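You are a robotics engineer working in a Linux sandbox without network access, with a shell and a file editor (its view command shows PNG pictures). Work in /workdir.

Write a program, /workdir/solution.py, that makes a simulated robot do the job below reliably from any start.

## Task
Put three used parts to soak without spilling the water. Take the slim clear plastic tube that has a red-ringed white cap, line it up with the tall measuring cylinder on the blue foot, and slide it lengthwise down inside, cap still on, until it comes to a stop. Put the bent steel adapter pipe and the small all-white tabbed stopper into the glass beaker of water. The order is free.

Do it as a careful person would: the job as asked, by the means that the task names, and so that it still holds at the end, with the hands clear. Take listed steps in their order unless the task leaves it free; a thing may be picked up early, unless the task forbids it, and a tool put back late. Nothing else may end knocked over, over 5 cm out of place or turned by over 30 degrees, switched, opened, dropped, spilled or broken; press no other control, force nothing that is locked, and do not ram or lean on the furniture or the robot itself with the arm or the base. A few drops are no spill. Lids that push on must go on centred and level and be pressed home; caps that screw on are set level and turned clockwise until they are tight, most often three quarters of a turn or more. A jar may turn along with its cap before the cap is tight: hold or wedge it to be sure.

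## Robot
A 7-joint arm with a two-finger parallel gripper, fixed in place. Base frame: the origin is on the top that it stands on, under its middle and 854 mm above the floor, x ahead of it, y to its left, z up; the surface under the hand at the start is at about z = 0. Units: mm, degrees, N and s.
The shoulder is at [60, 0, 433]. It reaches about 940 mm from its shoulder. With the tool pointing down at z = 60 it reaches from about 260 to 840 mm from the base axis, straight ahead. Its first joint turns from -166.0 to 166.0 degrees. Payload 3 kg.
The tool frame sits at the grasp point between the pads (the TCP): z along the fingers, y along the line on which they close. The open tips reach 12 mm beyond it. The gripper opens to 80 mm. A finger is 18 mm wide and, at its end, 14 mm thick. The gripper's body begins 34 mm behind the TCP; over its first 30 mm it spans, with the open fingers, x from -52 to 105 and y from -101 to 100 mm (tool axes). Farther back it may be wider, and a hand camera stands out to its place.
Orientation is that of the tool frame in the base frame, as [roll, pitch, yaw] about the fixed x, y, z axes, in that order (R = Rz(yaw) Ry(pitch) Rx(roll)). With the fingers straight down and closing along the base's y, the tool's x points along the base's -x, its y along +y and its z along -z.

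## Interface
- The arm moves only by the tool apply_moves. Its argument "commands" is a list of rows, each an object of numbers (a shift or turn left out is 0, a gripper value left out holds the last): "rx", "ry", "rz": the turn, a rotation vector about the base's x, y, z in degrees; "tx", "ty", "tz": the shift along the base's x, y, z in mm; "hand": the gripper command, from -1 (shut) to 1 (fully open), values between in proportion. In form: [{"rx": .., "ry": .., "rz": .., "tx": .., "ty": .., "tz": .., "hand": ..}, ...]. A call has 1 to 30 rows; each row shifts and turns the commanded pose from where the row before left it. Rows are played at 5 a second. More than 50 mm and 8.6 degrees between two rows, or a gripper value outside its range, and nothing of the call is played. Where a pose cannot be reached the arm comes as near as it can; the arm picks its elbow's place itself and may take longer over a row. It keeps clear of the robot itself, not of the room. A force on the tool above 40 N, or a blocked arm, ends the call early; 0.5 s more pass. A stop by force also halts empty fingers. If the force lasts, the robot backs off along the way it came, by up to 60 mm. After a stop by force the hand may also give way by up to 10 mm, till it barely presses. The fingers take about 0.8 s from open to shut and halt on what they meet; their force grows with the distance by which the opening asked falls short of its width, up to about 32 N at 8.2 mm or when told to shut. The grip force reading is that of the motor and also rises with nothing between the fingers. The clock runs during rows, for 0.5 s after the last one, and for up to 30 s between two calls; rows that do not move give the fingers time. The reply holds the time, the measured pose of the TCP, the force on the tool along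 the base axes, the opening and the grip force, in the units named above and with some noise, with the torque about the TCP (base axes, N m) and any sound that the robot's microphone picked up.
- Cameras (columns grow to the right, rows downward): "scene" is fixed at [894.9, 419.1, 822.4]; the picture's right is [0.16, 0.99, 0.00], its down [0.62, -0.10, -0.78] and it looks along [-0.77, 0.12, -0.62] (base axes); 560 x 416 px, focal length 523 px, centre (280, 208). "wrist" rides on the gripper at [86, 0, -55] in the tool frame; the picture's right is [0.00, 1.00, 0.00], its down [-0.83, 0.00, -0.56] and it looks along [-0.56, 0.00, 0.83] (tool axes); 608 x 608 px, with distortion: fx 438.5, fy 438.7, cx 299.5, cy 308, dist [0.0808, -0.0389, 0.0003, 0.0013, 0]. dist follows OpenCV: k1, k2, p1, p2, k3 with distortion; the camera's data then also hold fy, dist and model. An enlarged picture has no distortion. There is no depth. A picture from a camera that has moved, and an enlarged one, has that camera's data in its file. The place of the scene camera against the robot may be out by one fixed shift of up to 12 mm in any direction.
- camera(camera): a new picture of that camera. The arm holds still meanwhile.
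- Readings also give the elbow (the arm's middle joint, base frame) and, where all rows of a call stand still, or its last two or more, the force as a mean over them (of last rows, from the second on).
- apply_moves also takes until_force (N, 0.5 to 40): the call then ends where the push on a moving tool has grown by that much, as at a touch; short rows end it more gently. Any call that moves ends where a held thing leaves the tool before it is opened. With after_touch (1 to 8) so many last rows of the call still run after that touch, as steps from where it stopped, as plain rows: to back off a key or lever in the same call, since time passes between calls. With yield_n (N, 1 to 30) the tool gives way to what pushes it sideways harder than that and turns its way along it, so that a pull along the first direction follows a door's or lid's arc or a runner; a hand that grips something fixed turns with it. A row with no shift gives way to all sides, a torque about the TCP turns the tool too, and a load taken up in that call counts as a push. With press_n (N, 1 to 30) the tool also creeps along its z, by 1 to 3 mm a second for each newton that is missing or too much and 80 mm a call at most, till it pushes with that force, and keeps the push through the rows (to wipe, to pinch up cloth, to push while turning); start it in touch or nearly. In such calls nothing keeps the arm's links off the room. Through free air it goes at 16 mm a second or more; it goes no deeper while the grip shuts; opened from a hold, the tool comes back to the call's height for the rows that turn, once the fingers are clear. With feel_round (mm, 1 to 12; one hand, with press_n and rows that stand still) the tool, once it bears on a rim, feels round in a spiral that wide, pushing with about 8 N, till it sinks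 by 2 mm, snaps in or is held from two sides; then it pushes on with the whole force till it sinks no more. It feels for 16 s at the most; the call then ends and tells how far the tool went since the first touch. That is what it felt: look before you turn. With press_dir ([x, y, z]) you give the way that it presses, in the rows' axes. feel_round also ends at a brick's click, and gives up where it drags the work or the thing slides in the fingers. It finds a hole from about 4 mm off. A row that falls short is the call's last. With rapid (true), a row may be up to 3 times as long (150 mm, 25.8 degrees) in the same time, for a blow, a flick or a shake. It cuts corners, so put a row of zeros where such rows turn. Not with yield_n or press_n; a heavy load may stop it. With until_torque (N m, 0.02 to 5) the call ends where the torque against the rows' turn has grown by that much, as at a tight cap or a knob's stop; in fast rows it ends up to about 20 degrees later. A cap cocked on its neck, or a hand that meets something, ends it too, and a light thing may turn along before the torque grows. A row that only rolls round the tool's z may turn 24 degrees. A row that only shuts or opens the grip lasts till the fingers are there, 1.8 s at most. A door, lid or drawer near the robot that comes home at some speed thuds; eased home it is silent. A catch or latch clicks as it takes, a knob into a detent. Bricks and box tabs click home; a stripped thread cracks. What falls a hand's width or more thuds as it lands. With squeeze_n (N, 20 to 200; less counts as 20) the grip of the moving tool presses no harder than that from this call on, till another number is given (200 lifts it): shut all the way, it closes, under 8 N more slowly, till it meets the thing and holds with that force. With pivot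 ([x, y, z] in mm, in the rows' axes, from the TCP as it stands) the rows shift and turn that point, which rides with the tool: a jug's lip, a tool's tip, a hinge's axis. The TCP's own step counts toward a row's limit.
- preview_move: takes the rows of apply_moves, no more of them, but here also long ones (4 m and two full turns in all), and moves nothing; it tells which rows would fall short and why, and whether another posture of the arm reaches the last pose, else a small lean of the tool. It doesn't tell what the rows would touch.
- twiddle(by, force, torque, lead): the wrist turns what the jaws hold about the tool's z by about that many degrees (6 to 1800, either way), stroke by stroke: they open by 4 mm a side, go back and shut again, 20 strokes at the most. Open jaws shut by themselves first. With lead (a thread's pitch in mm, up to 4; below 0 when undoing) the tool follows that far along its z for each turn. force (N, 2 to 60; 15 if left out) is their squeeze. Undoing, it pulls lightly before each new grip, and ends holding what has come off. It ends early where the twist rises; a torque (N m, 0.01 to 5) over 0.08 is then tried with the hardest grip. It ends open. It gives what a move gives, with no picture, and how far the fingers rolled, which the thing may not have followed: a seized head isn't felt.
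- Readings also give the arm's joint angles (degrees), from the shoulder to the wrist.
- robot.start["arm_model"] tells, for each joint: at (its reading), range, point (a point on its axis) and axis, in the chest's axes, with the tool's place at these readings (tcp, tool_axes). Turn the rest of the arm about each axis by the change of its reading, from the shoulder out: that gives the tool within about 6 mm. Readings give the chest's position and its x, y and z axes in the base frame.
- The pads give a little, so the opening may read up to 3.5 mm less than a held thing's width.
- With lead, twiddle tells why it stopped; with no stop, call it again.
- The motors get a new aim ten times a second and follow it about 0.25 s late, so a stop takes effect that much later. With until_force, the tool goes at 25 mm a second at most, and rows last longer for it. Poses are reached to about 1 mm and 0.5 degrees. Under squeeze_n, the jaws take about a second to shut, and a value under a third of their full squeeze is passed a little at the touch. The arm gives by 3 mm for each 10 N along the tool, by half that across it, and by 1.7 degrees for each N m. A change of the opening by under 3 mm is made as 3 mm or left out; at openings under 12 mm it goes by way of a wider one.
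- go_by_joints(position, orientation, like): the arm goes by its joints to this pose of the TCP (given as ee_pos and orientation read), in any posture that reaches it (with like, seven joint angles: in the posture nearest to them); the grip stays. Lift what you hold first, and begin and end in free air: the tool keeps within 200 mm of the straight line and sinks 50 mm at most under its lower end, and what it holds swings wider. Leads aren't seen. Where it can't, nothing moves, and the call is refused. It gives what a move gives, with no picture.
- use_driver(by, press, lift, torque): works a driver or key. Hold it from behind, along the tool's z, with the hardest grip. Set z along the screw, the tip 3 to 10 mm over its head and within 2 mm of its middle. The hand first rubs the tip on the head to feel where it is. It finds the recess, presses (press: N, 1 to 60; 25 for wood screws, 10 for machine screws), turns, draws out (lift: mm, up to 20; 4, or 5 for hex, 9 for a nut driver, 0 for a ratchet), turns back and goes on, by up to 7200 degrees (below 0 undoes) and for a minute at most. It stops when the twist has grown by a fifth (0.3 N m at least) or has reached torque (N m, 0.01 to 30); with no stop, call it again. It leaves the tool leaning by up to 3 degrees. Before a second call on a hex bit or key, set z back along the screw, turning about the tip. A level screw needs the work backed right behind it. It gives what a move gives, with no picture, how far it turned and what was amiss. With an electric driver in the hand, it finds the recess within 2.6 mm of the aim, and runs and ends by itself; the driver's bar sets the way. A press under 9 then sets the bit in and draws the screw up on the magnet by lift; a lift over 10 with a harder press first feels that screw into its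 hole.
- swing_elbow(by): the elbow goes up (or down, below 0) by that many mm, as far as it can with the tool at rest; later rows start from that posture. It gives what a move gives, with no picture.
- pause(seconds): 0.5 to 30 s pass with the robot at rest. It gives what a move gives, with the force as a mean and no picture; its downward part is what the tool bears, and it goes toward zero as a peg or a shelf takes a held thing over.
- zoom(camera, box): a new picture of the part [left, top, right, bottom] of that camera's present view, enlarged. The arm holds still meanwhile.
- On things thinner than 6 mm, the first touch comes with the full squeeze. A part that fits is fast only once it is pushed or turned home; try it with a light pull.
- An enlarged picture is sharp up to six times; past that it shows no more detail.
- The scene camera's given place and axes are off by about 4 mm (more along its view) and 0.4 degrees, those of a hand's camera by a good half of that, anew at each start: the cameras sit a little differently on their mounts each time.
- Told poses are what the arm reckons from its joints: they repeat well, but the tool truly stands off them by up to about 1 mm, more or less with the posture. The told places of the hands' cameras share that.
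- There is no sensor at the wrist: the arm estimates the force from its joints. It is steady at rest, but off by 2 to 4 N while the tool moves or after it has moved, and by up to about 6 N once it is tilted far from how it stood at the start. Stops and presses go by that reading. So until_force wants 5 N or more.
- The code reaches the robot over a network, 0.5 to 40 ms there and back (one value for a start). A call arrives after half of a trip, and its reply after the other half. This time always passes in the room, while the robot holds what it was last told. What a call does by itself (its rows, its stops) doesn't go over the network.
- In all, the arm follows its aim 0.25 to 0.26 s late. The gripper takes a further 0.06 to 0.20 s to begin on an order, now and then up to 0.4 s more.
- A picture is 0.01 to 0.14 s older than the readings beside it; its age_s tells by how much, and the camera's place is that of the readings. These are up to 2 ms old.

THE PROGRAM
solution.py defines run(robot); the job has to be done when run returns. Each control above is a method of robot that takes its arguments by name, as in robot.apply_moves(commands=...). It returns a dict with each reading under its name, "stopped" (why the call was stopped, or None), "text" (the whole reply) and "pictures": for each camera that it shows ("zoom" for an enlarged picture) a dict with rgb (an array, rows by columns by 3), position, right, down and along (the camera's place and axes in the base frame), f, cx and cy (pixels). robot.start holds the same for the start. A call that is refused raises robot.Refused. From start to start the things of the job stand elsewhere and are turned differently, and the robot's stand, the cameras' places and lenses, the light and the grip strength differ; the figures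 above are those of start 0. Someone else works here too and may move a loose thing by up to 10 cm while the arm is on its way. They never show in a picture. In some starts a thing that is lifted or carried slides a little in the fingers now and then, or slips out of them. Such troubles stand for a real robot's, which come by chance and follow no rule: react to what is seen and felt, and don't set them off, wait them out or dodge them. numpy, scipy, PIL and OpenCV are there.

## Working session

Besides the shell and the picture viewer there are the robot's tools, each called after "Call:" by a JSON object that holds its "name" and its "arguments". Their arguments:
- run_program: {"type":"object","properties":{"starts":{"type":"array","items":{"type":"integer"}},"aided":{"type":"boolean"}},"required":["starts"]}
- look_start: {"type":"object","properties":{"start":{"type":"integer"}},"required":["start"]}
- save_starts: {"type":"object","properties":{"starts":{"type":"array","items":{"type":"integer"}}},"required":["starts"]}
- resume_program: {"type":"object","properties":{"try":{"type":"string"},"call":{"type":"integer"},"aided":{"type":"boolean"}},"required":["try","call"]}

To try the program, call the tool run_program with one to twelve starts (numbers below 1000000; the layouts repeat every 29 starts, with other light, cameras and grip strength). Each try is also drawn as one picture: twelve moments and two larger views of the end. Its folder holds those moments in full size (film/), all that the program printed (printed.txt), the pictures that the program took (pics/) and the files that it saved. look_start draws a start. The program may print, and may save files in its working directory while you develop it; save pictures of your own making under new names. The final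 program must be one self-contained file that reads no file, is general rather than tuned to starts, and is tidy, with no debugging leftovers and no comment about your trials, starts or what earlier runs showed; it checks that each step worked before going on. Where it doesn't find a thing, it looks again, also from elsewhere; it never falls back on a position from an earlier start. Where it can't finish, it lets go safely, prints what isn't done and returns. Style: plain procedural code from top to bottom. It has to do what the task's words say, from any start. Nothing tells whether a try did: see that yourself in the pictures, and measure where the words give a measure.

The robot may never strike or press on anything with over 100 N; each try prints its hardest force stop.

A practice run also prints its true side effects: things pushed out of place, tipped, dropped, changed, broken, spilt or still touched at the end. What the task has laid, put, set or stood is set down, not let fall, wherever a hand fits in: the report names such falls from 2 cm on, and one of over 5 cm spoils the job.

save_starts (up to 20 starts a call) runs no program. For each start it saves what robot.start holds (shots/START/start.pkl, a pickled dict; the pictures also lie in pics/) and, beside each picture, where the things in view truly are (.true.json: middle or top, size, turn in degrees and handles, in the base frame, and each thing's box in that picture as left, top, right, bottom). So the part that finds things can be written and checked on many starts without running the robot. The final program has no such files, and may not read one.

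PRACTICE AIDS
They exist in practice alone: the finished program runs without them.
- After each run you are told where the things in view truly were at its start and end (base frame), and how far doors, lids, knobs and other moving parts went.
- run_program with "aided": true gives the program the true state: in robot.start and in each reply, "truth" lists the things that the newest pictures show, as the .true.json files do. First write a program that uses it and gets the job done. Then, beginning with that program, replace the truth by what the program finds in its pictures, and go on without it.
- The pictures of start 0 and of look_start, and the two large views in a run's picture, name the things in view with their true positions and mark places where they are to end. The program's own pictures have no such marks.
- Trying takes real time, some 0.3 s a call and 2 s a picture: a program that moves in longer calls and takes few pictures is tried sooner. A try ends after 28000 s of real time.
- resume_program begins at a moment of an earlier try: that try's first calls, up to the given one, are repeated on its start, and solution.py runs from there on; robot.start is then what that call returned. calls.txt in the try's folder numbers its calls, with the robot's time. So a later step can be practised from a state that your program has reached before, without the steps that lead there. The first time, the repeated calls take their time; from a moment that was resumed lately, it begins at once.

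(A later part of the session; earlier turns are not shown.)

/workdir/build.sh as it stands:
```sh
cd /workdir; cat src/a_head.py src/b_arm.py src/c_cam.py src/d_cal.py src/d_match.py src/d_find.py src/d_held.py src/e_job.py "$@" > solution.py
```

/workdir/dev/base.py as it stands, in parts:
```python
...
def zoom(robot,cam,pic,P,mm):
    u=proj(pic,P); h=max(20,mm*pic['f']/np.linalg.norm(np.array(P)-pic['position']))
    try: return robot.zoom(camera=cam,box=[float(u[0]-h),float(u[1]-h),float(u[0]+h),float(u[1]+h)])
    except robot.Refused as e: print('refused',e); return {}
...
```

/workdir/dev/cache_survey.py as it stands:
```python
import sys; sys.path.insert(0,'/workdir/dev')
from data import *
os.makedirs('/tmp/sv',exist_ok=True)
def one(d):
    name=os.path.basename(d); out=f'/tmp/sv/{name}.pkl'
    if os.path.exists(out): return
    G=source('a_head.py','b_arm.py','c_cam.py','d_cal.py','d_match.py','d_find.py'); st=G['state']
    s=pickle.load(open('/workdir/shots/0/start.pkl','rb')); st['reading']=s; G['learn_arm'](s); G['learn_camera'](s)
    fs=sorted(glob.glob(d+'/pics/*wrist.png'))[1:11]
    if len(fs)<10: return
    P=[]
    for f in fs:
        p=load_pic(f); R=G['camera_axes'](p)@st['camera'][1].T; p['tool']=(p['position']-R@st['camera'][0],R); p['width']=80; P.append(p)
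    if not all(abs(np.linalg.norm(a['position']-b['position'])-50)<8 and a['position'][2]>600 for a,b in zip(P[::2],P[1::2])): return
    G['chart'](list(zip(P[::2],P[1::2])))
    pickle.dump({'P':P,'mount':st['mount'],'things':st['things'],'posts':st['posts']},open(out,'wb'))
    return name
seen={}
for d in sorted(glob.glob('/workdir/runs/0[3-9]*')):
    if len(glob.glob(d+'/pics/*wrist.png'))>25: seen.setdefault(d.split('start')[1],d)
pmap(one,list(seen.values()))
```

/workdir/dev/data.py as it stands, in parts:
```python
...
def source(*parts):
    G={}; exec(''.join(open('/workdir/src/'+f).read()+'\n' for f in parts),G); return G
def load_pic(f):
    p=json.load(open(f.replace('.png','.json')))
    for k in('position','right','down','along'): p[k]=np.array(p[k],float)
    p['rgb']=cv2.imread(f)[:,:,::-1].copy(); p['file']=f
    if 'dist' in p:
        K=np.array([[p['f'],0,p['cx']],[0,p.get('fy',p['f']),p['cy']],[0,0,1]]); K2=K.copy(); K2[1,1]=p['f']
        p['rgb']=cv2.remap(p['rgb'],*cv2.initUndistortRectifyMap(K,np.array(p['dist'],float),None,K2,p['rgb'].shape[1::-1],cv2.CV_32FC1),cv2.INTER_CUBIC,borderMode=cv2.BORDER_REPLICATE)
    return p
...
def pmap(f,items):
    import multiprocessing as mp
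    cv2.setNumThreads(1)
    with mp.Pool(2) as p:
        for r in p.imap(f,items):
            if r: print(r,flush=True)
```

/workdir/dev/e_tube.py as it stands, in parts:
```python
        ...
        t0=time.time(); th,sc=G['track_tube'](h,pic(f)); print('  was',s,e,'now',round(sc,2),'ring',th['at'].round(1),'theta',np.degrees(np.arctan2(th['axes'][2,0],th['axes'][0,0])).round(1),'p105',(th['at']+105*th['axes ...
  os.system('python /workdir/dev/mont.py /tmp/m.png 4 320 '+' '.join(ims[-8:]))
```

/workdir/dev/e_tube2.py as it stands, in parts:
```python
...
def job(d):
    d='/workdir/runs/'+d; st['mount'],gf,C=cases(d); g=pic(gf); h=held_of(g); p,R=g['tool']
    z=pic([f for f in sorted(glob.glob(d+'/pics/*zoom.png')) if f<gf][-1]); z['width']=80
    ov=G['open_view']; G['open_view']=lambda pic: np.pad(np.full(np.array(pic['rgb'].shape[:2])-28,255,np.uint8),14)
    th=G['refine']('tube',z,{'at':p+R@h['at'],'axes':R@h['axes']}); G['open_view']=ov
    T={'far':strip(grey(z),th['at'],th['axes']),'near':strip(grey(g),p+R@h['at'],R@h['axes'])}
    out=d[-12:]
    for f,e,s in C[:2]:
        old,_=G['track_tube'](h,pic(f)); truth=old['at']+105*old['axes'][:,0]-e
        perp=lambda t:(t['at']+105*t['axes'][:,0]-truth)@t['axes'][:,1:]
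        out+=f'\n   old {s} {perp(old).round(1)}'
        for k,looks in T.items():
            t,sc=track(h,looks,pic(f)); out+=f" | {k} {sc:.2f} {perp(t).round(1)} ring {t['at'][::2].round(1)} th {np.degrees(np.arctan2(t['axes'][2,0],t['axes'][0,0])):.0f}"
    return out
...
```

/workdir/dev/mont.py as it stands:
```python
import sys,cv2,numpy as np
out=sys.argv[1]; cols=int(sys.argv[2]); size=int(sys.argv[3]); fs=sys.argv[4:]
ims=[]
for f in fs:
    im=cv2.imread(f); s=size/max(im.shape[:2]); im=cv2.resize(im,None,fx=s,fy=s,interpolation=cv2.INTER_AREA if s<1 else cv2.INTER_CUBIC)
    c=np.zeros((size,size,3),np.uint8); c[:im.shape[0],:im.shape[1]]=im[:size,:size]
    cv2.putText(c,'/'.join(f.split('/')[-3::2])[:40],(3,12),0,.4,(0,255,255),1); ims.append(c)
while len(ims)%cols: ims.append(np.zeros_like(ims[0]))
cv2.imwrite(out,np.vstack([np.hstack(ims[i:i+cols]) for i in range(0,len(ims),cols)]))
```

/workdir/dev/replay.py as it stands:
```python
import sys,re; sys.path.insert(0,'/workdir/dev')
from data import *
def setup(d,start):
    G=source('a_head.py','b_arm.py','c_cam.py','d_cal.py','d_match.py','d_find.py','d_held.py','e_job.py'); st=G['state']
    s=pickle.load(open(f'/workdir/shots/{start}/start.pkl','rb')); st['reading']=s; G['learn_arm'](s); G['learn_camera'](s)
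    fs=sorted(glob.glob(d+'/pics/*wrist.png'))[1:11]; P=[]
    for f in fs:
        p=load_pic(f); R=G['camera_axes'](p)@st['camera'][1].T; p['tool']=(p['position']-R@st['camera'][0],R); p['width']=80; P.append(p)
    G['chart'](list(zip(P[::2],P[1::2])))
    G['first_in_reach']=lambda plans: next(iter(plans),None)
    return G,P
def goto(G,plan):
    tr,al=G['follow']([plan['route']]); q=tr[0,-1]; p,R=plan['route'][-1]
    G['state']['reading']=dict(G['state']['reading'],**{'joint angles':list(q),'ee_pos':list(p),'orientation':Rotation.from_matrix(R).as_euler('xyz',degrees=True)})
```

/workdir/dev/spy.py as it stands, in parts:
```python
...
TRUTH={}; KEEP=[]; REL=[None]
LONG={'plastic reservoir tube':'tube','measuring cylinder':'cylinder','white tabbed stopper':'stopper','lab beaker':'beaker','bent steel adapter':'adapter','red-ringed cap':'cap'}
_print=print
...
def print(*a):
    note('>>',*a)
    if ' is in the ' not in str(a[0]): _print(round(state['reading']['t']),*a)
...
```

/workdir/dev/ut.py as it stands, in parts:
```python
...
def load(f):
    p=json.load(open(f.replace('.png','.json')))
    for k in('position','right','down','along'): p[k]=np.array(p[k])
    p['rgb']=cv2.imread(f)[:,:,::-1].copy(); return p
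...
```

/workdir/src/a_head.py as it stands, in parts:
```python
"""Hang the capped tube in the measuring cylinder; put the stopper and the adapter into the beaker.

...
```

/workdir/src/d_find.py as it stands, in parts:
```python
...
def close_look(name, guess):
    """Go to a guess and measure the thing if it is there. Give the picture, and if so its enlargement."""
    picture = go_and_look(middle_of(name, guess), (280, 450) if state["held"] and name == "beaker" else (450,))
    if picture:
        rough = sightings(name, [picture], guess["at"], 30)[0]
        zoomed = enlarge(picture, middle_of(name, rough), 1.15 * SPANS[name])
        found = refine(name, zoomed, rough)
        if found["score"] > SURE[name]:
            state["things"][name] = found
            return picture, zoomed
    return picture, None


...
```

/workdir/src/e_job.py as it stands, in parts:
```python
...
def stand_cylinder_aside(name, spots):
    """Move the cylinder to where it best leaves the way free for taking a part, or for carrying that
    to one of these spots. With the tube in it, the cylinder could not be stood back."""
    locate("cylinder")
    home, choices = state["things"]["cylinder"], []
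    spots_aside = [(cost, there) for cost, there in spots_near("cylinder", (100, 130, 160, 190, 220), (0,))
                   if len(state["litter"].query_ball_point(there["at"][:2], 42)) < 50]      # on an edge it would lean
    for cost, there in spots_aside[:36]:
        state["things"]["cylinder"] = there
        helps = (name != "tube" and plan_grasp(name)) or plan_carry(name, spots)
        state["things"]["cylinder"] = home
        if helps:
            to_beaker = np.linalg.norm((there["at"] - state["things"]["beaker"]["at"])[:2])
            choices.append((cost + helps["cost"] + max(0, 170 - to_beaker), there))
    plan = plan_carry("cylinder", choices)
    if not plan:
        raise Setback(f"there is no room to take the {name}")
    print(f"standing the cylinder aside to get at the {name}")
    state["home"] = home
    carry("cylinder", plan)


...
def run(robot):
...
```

View /tmp/b.png

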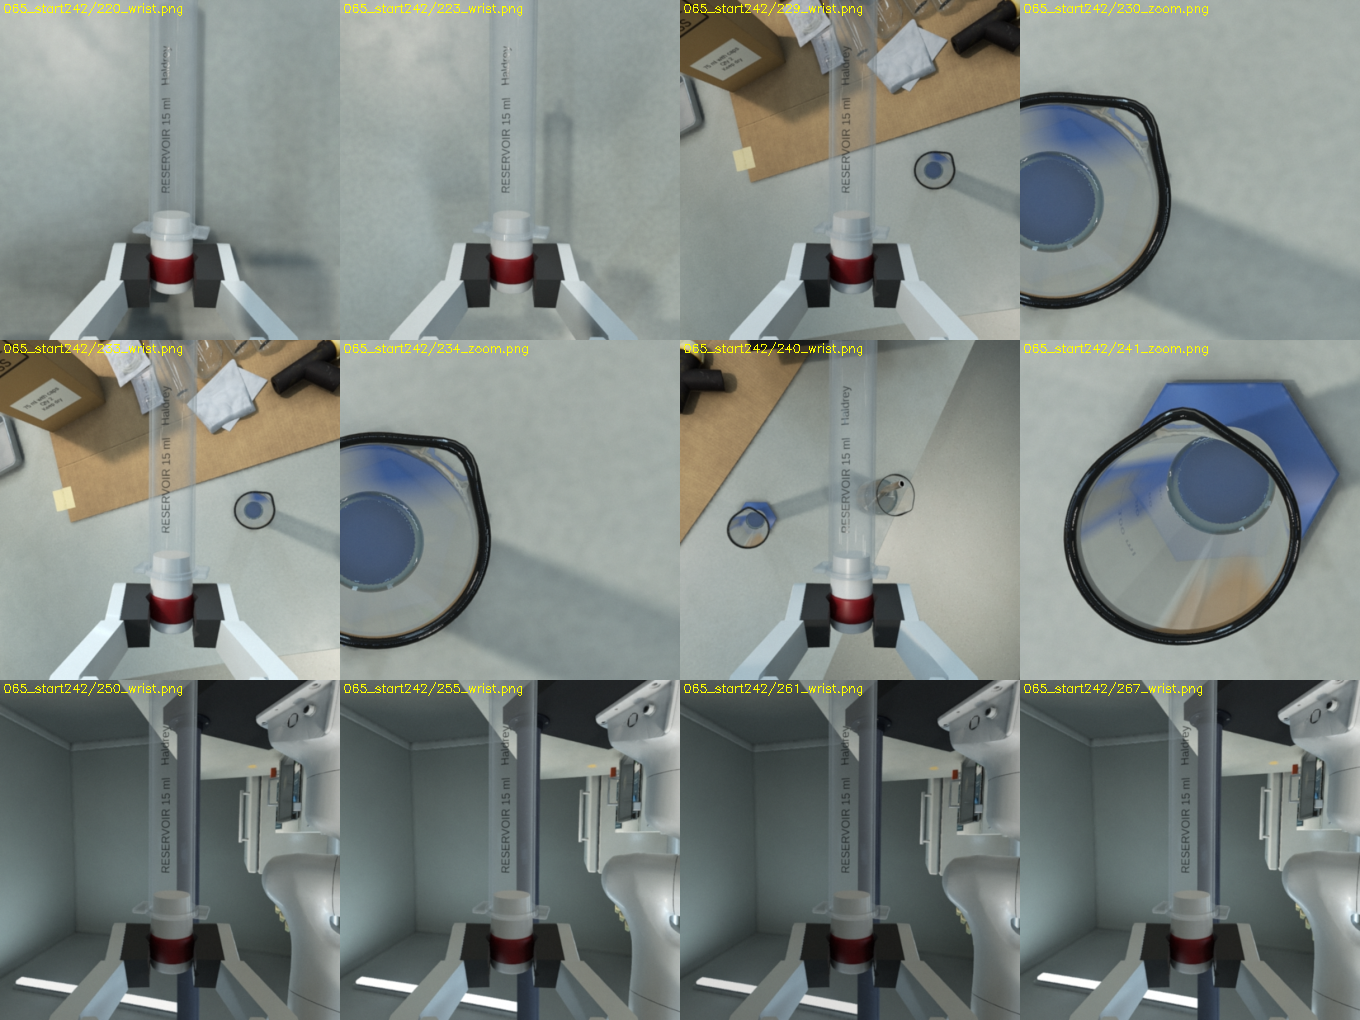

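```bash
cd /workdir && cat > /tmp/r6.py <<'EOF'
import sys; sys.path.insert(0,'/workdir/dev')
from replay import *
d='/workdir/runs/065_start242'
G,P=setup(d,238); st=G['state']; th=st['things']['cylinder']; print(st['mount'],th)
def ld(n,w=17):
    f=glob.glob(d+f'/pics/{n}_*.png')[0]; p=load_pic(f); R=G['camera_axes'](p)@st['camera'][1].T; p['tool']=(p['position']-R@st['camera'][0],R); p['width']=w; return p
for n in (229,240):
    p=ld(n); print(n,[(t['at'].round(1),round(t['score'],2)) for t in G['sightings']('cylinder',[p],th['at'],30)])
z=ld(241); z['tool']=ld(240)['tool']; print(G['refine']('cylinder',z,th))
z=ld(295); z['tool']=ld(294)['tool']; print(G['refine']('cylinder',z,th))
for n in (220,223,250,255,261,267,272,278):
    p=ld(n); print(n,p['tool'][0].round(1),p['tool'][1].T.round(3).tolist(), 'tip', (p['tool'][0]+117*p['tool'][1][:,0]).round(1))
EOF
python3 /tmp/r6.py; sed -n 205,256p runs/065_start242/calls.txt | tr '\n' ';'
```

```text
[-1.53  0.72  4.65 -0.12  0.16 -0.09] {'at': array([216., 442., 245.]), 'axes': array([[1., 0., 0.],
       [0., 1., 0.],
       [0., 0., 1.]]), 'score': 0.845142662525177}
229 [(array([202., 432., 245.]), 0.26), (array([216., 444., 245.]), 0.25)]
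240 [(array([214., 440., 245.]), 0.52), (array([214., 442., 245.]), 0.23)]
{'at': array([214.5, 442.9, 245. ]), 'axes': array([[1., 0., 0.],
       [0., 1., 0.],
       [0., 0., 1.]]), 'score': 1.280135989189148}
{'at': array([216.3, 442.9, 245. ]), 'axes': array([[1., 0., 0.],
       [0., 1., 0.],
       [0., 0., 1.]]), 'score': 1.1797599792480469}
220 [287.3 619.3  12.1] [[0.578, -0.644, 0.502], [-0.745, -0.668, 0.001], [0.334, -0.374, -0.865]] tip [354.9 544.   70.8]
223 [288.  619.3  82.1] [[0.578, -0.644, 0.501], [-0.745, -0.668, 0.001], [0.334, -0.374, -0.865]] tip [355.6 544.  140.8]
250 [216.6 445.  386.6] [[0.437, 0.246, -0.865], [0.502, -0.865, 0.007], [-0.747, -0.437, -0.501]] tip [267.7 473.8 285.3]
255 [216.7 445.  386.6] [[0.436, 0.245, -0.866], [0.502, -0.865, 0.008], [-0.747, -0.439, -0.5]] tip [267.7 473.7 285.3]
261 [217.8 446.2 386.5] [[0.439, 0.251, -0.863], [0.497, -0.868, 0.001], [-0.748, -0.43, -0.506]] tip [269.1 475.5 285.6]
267 [214.9 444.5 386.3] [[0.427, 0.24, -0.872], [0.5, -0.866, 0.006], [-0.754, -0.438, -0.49]] tip [264.9 472.6 284.2]
272 [217.5 443.7 386.7] [[0.441, 0.239, -0.865], [0.503, -0.864, 0.018], [-0.744, -0.443, -0.501]] tip [269.1 471.6 285.4]
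278 [215.2 446.9 386.4] [[0.425, 0.256, -0.868], [0.503, -0.864, -0.008], [-0.753, -0.433, -0.496]] tip [265.  476.8 284.8]
205 275.9 s apply_moves;206 277.6 s apply_moves;207 278.6 s pause;208 278.6 s camera;209 278.7 s zoom;210 279.1 s preview_move;211 280.0 s apply_moves;212 283.3 s apply_moves;213 286.6 s apply_moves;214 287.4 s apply_moves;215 288.1 s apply_moves;216 289.1 s pause;217 289.1 s camera;218 293.7 s apply_moves;219 297.5 s apply_moves;220 298.9 s apply_moves;221 299.9 s pause;222 299.9 s camera;223 304.7 s apply_moves;224 308.5 s apply_moves;225 309.8 s apply_moves;226 310.8 s pause;227 310.8 s camera;228 315.6 s apply_moves;229 319.3 s apply_moves;230 320.6 s apply_moves;231 321.7 s pause;232 321.7 s camera;233 326.6 s apply_moves;234 330.4 s apply_moves;235 331.7 s apply_moves;236 332.7 s pause;237 332.7 s camera;238 337.7 s apply_moves;239 341.4 s apply_moves;240 342.7 s apply_moves;241 343.7 s pause;242 343.7 s camera;243 348.5 s apply_moves;244 349.7 s apply_moves;245 353.8 s apply_moves;246 358.1 s apply_moves;247 361.5 s apply_moves;248 362.4 s apply_moves;249 363.5 s apply_moves;250 365.2 s apply_moves;251 366.4 s apply_moves;252 367.7 s apply_moves;253 368.1 s preview_move;254 370.8 s apply_moves;255 373.6 s apply_moves;256 374.6 s pause;
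```

```bash
cd /workdir && timeout 560 python3 dev/cache_survey.py | wc -l; cat > dev/e_cyl.py <<'EOF'
import sys; sys.path.insert(0,'/workdir/dev')
from data import *
TR={}
for k in sorted(map(int,os.listdir('/workdir/shots'))):
    for c in('scene','wrist'):
        for t in json.load(open(f'/workdir/shots/{k}/pics/000_{c}.true.json'))['things']:
            if t['name']=='measuring cylinder': TR.setdefault(k%29,np.array(t['centre']))
def one(f):
    name=os.path.basename(f)[:-4]; n=int(name.split('start')[1]); d='/workdir/runs/'+name
    if n<200 or 'standing' in open(d+'/printed.txt').read() or n%29 not in TR: return
    G=source('a_head.py','b_arm.py','c_cam.py','d_cal.py','d_match.py','d_find.py'); st=G['state']
    s0=pickle.load(open('/workdir/shots/0/start.pkl','rb')); st['reading']=s0; G['learn_arm'](s0); G['learn_camera'](s0)
    s=pickle.load(open(f,'rb')); st['mount']=s['mount']; th=s['things']['cylinder']; tr=TR[n%29]
    out=[]
    for z in sorted(glob.glob(d+'/pics/*zoom.png'))[-2:]:
        p=load_pic(z); w=load_pic(z.replace(os.path.basename(z),'%03d_wrist.png'%(int(os.path.basename(z)[:3])-1)))
        R=G['camera_axes'](w)@st['camera'][1].T; p['tool']=(w['position']-R@st['camera'][0],R); p['width']=17
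        c=G['refine']('cylinder',p,th); e=(c['at']-tr)*(1,1,0); sight=G['unit'](c['at']-p['position'])
        r=G['unit'](w['right']*(1,1,0)); dn=np.cross(r,G['UP']); aside=np.degrees(np.arcsin(sight@w['right']))
        out.append(f"e r{e@r:5.1f} d{e@dn:5.1f} |{np.linalg.norm(e):.1f}| xy{e[0]:5.1f}{e[1]:5.1f} sight r{sight@r:5.2f} d{sight@dn:5.2f} as{aside:4.0f}")
    return f"{n} "+' || '.join(out)+f" m{s['mount'].round(1)} {open(d+'/printed.txt').read().count('did not go')}"
pmap(one,sorted(glob.glob('/tmp/sv/*.pkl')))
EOF
```

```text
13
```

```bash
cd /workdir && python3 dev/e_cyl.py | tee /tmp/cyl.txt
```

```text
203 e r  3.2 d  1.0 |3.4| xy  0.6 -3.3 sight r-0.01 d-0.00 as -19 || e r  1.6 d  0.9 |1.8| xy  0.0 -1.8 sight r-0.01 d-0.01 as  -1 m[ 0.1  0.4  1.   0.2  0.1 -0.1] 0
204 e r  3.8 d -2.2 |4.4| xy  3.8 -2.3 sight r 0.01 d-0.01 as -18 || e r  1.9 d -2.6 |3.2| xy  3.2 -0.5 sight r-0.01 d 0.01 as  -1 m[ 2.1 -0.9  4.7 -0.2  0.1 -0.5] 1
205 e r  3.3 d  0.9 |3.4| xy  0.3 -3.4 sight r-0.01 d-0.00 as -20 || e r  2.0 d -0.3 |2.0| xy -0.6 -1.9 sight r-0.02 d 0.01 as  -1 m[ 0.6 -0.8  1.7 -0.2 -0.  -0.1] 0
206 e r -1.7 d  2.3 |2.8| xy -2.8  0.3 sight r-0.01 d-0.00 as -20 || e r -0.4 d  1.9 |2.0| xy -1.9 -0.6 sight r 0.00 d-0.01 as   0 m[ 3.3 -1.3  0.4 -0.1 -0.2  0.1] 0
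207 e r -0.3 d  1.8 |1.8| xy -1.0 -1.5 sight r 0.01 d-0.00 as -19 || e r  0.6 d  0.5 |0.8| xy -0.7  0.3 sight r-0.01 d 0.01 as  -1 m[ 0.5  0.5 -1.7 -0.1  0.3  0.2] 0
208 e r  3.4 d  1.7 |3.8| xy -0.1  3.8 sight r 0.02 d-0.01 as -18 || e r  0.8 d  2.0 |2.2| xy  1.4  1.7 sight r-0.01 d-0.00 as  -0 m[-1.   0.9 -0.1  0.  -0.   0. ] 3
210 e r  0.3 d -1.2 |1.2| xy -1.1  0.5 sight r 0.01 d-0.00 as -19 || e r -0.9 d  1.5 |1.7| xy -1.7 -0.1 sight r 0.01 d 0.00 as   0 m[ 2.9 -1.4  0.4 -0.  -0.1  0.2] 0
211 e r  0.8 d -0.8 |1.1| xy -1.1  0.2 sight r 0.00 d 0.01 as  19 || e r -0.1 d -0.6 |0.6| xy -0.5 -0.4 sight r-0.01 d 0.00 as  -0 m[-0.1 -1.3  1.7 -0.   0.2 -0.2] 0
212 e r -0.7 d  0.7 |1.0| xy  0.5 -0.9 sight r 0.00 d 0.00 as -19 || e r  1.7 d  0.5 |1.8| xy -1.0 -1.5 sight r 0.00 d 0.00 as   0 m[ 0.2 -0.   1.   0.   0.   0.1] 0
213 e r  1.3 d -0.2 |1.3| xy -1.1 -0.7 sight r-0.01 d-0.00 as  18 || e r  0.9 d -0.0 |0.9| xy -0.8 -0.4 sight r-0.00 d 0.00 as  -0 m[-0.2  1.2 -1.7 -0.2  0.   0.1] 5
214 e r -0.8 d  0.2 |0.9| xy -0.8  0.3 sight r-0.01 d-0.01 as -19 || e r -1.1 d -0.9 |1.4| xy  1.3 -0.6 sight r-0.01 d-0.01 as  -1 m[ 0.3 -3.7 -0.2 -0.   0.1  0. ] 0
215 e r  0.4 d  1.7 |1.7| xy -1.4 -1.0 sight r-0.00 d-0.01 as -19 || e r  1.3 d  2.0 |2.3| xy -2.3 -0.4 sight r-0.01 d-0.01 as  -0 m[ 0.4  1.8  1.9  0.1 -0.2  0. ] 0
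216 e r -0.5 d  1.6 |1.6| xy -1.2  1.1 sight r 0.01 d-0.00 as -18 || e r -0.2 d  1.4 |1.4| xy -1.2  0.8 sight r 0.01 d-0.01 as   1 m[ 0.4  3.6 -3.2 -0.1  0.  -0.3] 0
217 e r  0.8 d  1.2 |1.5| xy -1.3 -0.7 sight r-0.01 d-0.00 as -19 || e r  0.8 d  0.9 |1.2| xy -1.0 -0.7 sight r-0.01 d-0.01 as  -0 m[-0.6  2.5 -0.3  0.1  0.1 -0.2] 0
219 e r  2.2 d -0.8 |2.3| xy  2.0 -1.2 sight r-0.00 d-0.00 as -19 || e r  1.9 d -1.0 |2.2| xy  2.0 -0.9 sight r-0.00 d-0.00 as  -0 m[ 1.   0.8  1.6 -0.1 -0.3  0. ] 0
220 e r -1.8 d  0.7 |1.9| xy  0.2  1.9 sight r 0.00 d 0.00 as  19 || e r -0.1 d  1.6 |1.6| xy -0.4  1.6 sight r 0.01 d-0.01 as   1 m[-0.   0.5  1.5 -0.1  0.   0.2] 0
221 e r  2.1 d -0.1 |2.1| xy -0.7 -2.0 sight r 0.01 d 0.01 as -18 || e r  1.0 d -0.5 |1.1| xy -0.7 -0.8 sight r-0.01 d 0.00 as  -0 m[-0.1 -0.1 -0.8  0.2  0.1  0. ] 0
222 e r  1.0 d  0.6 |1.2| xy  1.2 -0.2 sight r 0.01 d-0.01 as -19 || e r  0.3 d -0.2 |0.4| xy  0.3 -0.2 sight r 0.00 d 0.01 as   0 m[-0.9  2.3  2.7  0.1  0.2  0.1] 0
223 e r  0.9 d -0.1 |0.9| xy  0.5 -0.7 sight r-0.01 d-0.02 as -20 || e r  1.9 d -0.4 |1.9| xy -0.1 -1.9 sight r-0.00 d-0.00 as  -0 m[-0.2 -0.7  1.9  0.1  0.  -0.1] 0
224 e r  2.0 d -0.6 |2.1| xy  1.4 -1.5 sight r-0.01 d-0.02 as -19 || e r  0.7 d -0.8 |1.0| xy  0.5 -0.9 sight r-0.00 d-0.00 as  -0 m[-0.1 -0.9 -0.3 -0.3  0.2 -0.1] 0
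225 e r -0.0 d -1.2 |1.2| xy  1.1  0.5 sight r-0.00 d 0.01 as -19 || e r -0.5 d -0.8 |0.9| xy  0.5  0.8 sight r 0.00 d 0.01 as   0 m[ 1.3  0.9 -3.2 -0.1  0.1 -0.1] 0
227 e r  0.5 d -0.1 |0.5| xy  0.5 -0.1 sight r 0.01 d 0.00 as -19 || e r -0.3 d -0.4 |0.5| xy  0.5  0.2 sight r 0.01 d 0.00 as   0 m[ 2.9  0.3 -2.1  0.2  0.1  0. ] 0
228 e r -2.7 d -0.7 |2.8| xy -0.4  2.8 sight r-0.15 d-0.13 as -19 || e r -0.3 d -1.0 |1.1| xy  0.8  0.7 sight r 0.02 d 0.00 as   1 m[ 0.7  0.8 -4.5 -0.3 -0.   0.1] 0
226 e r  1.5 d -0.8 |1.7| xy  1.3 -1.1 sight r-0.00 d-0.00 as -19 || e r  0.4 d -0.6 |0.7| xy  0.7 -0.2 sight r-0.00 d-0.00 as   0 m[-1.   0.6  6.   0.1  0.4 -0.1] 0
229 e r -0.7 d  0.3 |0.8| xy -0.5  0.6 sight r-0.00 d-0.00 as -19 || e r  1.2 d  0.3 |1.2| xy  0.1 -1.2 sight r 0.01 d-0.01 as   0 m[ 1.1 -0.4 -0.8  0.1 -0.3  0.3] 0
230 e r  0.9 d -0.0 |0.9| xy  0.3 -0.8 sight r-0.00 d-0.01 as -19 || e r  0.6 d -0.1 |0.6| xy  0.3 -0.5 sight r 0.01 d-0.00 as   0 m[ 2.2 -1.2  1.2 -0.   0.2 -0. ] 0
231 e r  9.7 d -6.8 |11.8| xy  0.9-11.8 sight r-0.77 d 0.47 as -32 || e r  0.8 d -0.6 |1.0| xy  0.9 -0.4 sight r-0.00 d 0.00 as  -0 m[ 0.4 -0.6  0.5  0.  -0.2 -0.2] 0
232 e r  0.3 d  1.5 |1.6| xy -1.2 -1.0 sight r-0.01 d 0.00 as -19 || e r  0.8 d  1.8 |2.0| xy -1.2 -1.6 sight r-0.00 d-0.01 as   0 m[ 1.6  2.2 -2.2  0.  -0.1 -0.1] 0
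233 e r  2.1 d  0.9 |2.3| xy  0.2 -2.3 sight r 0.01 d-0.02 as -19 || e r  0.8 d  0.2 |0.8| xy  0.2 -0.8 sight r-0.01 d-0.01 as  -0 m[ 3.  -2.5  1.2 -0.   0.1 -0. ] 0
234 e r -0.1 d  0.3 |0.3| xy -0.3  0.0 sight r 0.00 d-0.01 as -19 || e r  0.7 d -0.1 |0.7| xy  0.3 -0.6 sight r 0.00 d-0.01 as   0 m[ 2.   0.5 -3.4 -0.1 -0.2 -0.2] 0
235 e r -0.9 d  2.0 |2.2| xy -2.2 -0.2 sight r-0.01 d-0.00 as -20 || e r -0.7 d  2.2 |2.3| xy -2.2 -0.5 sight r 0.01 d-0.01 as   0 m[-0.2  1.6  3.8 -0.1 -0.1  0.2] 0
236 e r  0.2 d  0.1 |0.2| xy  0.1 -0.2 sight r-0.02 d-0.00 as -20 || e r -1.1 d -0.0 |1.1| xy  1.0 -0.5 sight r 0.00 d 0.00 as  -0 m[-2.6 -0.9  2.  -0.1  0.3  0.2] 0
237 e r  0.3 d -0.2 |0.4| xy -0.3  0.2 sight r-0.00 d-0.01 as -19 || e r  0.3 d -0.2 |0.4| xy -0.3  0.2 sight r-0.00 d-0.00 as  -0 m[2.  2.2 2.3 0.  0.  0.1] 0
239 e r  0.2 d -1.9 |1.9| xy -1.8  0.5 sight r 0.00 d-0.01 as -19 || e r -0.8 d  1.3 |1.5| xy -1.5 -0.1 sight r 0.01 d-0.01 as   1 m[-0.1  0.8  0.8 -0.   0.1  0.1] 0
240 e r -1.8 d  0.9 |2.0| xy  1.7 -1.0 sight r 0.00 d-0.01 as  19 || e r -0.6 d  1.3 |1.4| xy  1.4  0.2 sight r 0.01 d-0.00 as   0 m[-1.2 -0.5  1.6 -0.1  0.2 -0. ] 0
241 e r -0.8 d  1.2 |1.4| xy -0.1 -1.4 sight r 0.00 d-0.01 as -19 || e r  0.8 d  1.5 |1.7| xy -1.0 -1.4 sight r-0.01 d 0.00 as  -0 m[ 3.2 -1.2  2.3 -0.1  0.2  0.1] 0
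242 e r  3.3 d -1.2 |3.5| xy -3.5 -0.1 sight r-0.05 d 0.07 as -21 || e r  1.6 d -0.7 |1.7| xy -1.7 -0.1 sight r-0.01 d-0.00 as  -1 m[-1.5  0.8  4.6 -0.1  0.2 -0.1] 5
243 e r  1.5 d -0.1 |1.5| xy  1.3 -0.7 sight r 0.01 d 0.01 as -19 || e r  1.9 d  0.2 |1.9| xy  1.9  0.2 sight r 0.01 d 0.00 as   0 m[ 2.3  1.2  0.3  0.  -0.3 -0. ] 0
244 e r  0.0 d  1.0 |1.0| xy -0.9 -0.4 sight r 0.00 d-0.00 as -19 || e r  0.3 d  1.2 |1.2| xy -1.2  0.2 sight r 0.00 d-0.01 as  -0 m[-1.   2.2  0.4 -0.2 -0.  -0.1] 0
245 e r  0.2 d  0.4 |0.5| xy -0.5  0.0 sight r-0.01 d-0.01 as -19 || e r -0.0 d -0.1 |0.1| xy  0.1  0.0 sight r 0.01 d-0.00 as   0 m[-0.4  1.1  0.9 -0.1 -0.  -0.2] 0
246 e r -1.1 d -0.5 |1.2| xy  0.6  1.0 sight r 0.01 d 0.02 as -18 || e r -0.8 d -0.5 |0.9| xy  0.6  0.7 sight r 0.01 d 0.01 as   1 m[-0.4 -0.  -0.1  0.   0.1  0. ] 0
248 e r  2.0 d -0.6 |2.1| xy  1.7 -1.2 sight r 0.00 d 0.01 as -19 || e r  1.3 d -0.7 |1.5| xy  1.4 -0.6 sight r-0.01 d 0.01 as  -0 m[ 2.2  1.6 -2.1 -0.2 -0.2  0.1] 0
249 e r -0.4 d  1.3 |1.4| xy -1.0  1.0 sight r 0.01 d 0.00 as -18 || e r  0.3 d  1.3 |1.4| xy -1.3  0.4 sight r 0.01 d-0.01 as   1 m[ 0.5  1.9  0.4 -0.1  0.1 -0.1] 0
250 e r  2.1 d  0.0 |2.1| xy -0.8 -1.9 sight r-0.00 d-0.00 as -19 || e r  1.3 d -1.2 |1.8| xy -0.8 -1.6 sight r-0.01 d 0.00 as  -0 m[-0.6 -1.7  1.9 -0.3  0.2 -0.3] 0
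251 e r  0.8 d  0.3 |0.9| xy  0.9  0.0 sight r 0.00 d 0.00 as -19 || e r  0.2 d -0.6 |0.6| xy  0.6  0.0 sight r-0.00 d 0.01 as   0 m[-0.   0.7 -1.3 -0.1 -0.   0.1] 0
252 e r -0.3 d -0.7 |0.7| xy  0.4  0.6 sight r-0.00 d 0.01 as -19 || e r -0.2 d -0.9 |0.9| xy  0.7  0.6 sight r 0.00 d 0.00 as   0 m[-1.6  2.2 -0.9  0.2  0.1 -0.1] 0
253 e r  0.5 d -0.2 |0.6| xy  0.4 -0.4 sight r 0.00 d-0.00 as -19 || e r  0.8 d -0.1 |0.8| xy  0.4 -0.7 sight r 0.01 d-0.00 as   1 m[ 2.3 -2.7 -0.8 -0.1  0.1  0.2] 0
```

```bash
cd /workdir && sed -i 's/        rough = sightings(name, \[picture\], guess\["at"\], 30)\[0\]/        rough = candidates(name, [picture], guess["at"], 30, 2.0)[0]/' src/d_find.py && grep -n "rough = " src/d_find.py && bash build.sh && cat > dev/beakers.py <<'EOF'
# the last zoom of the beaker in each run
import sys,glob,json,subprocess,os,numpy as np
TR={}
for k in sorted(map(int,os.listdir('/workdir/shots'))):
    for c in('scene','wrist'):
        for t in json.load(open(f'/workdir/shots/{k}/pics/000_{c}.true.json'))['things']:
            if t['name']=='lab beaker': TR.setdefault(k%29,np.array(t['centre']))
fs=[]
for d in sys.argv[1:]:
    b=TR[int(d.split('start')[1])%29]*(1,1,0)+(0,0,90); last=None
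    for z in sorted(glob.glob(d+'/pics/*_zoom.png')):
        c=json.load(open(z.replace('.png','.json'))); l=(b-c['position'])@np.column_stack([c['right'],c['down'],c['along']])
        uv=c['f']*l[:2]/l[2]+(c['cx'],c['cy'])
        import PIL.Image; w=PIL.Image.open(z).size[0]
        if np.abs(uv-w/2).max()<w*.12: last=z
    fs.append(last)
subprocess.run(['python3','dev/mont.py','/tmp/b.png','7','190']+fs)
EOF
python3 dev/beakers.py runs/050_start220 runs/062_start2{29,32,34,36,37} runs/064_start231 runs/065_start2{43,49,50,52,53}
```

```text
109:        rough = candidates(name, [picture], guess["at"], 30, 2.0)[0]
```

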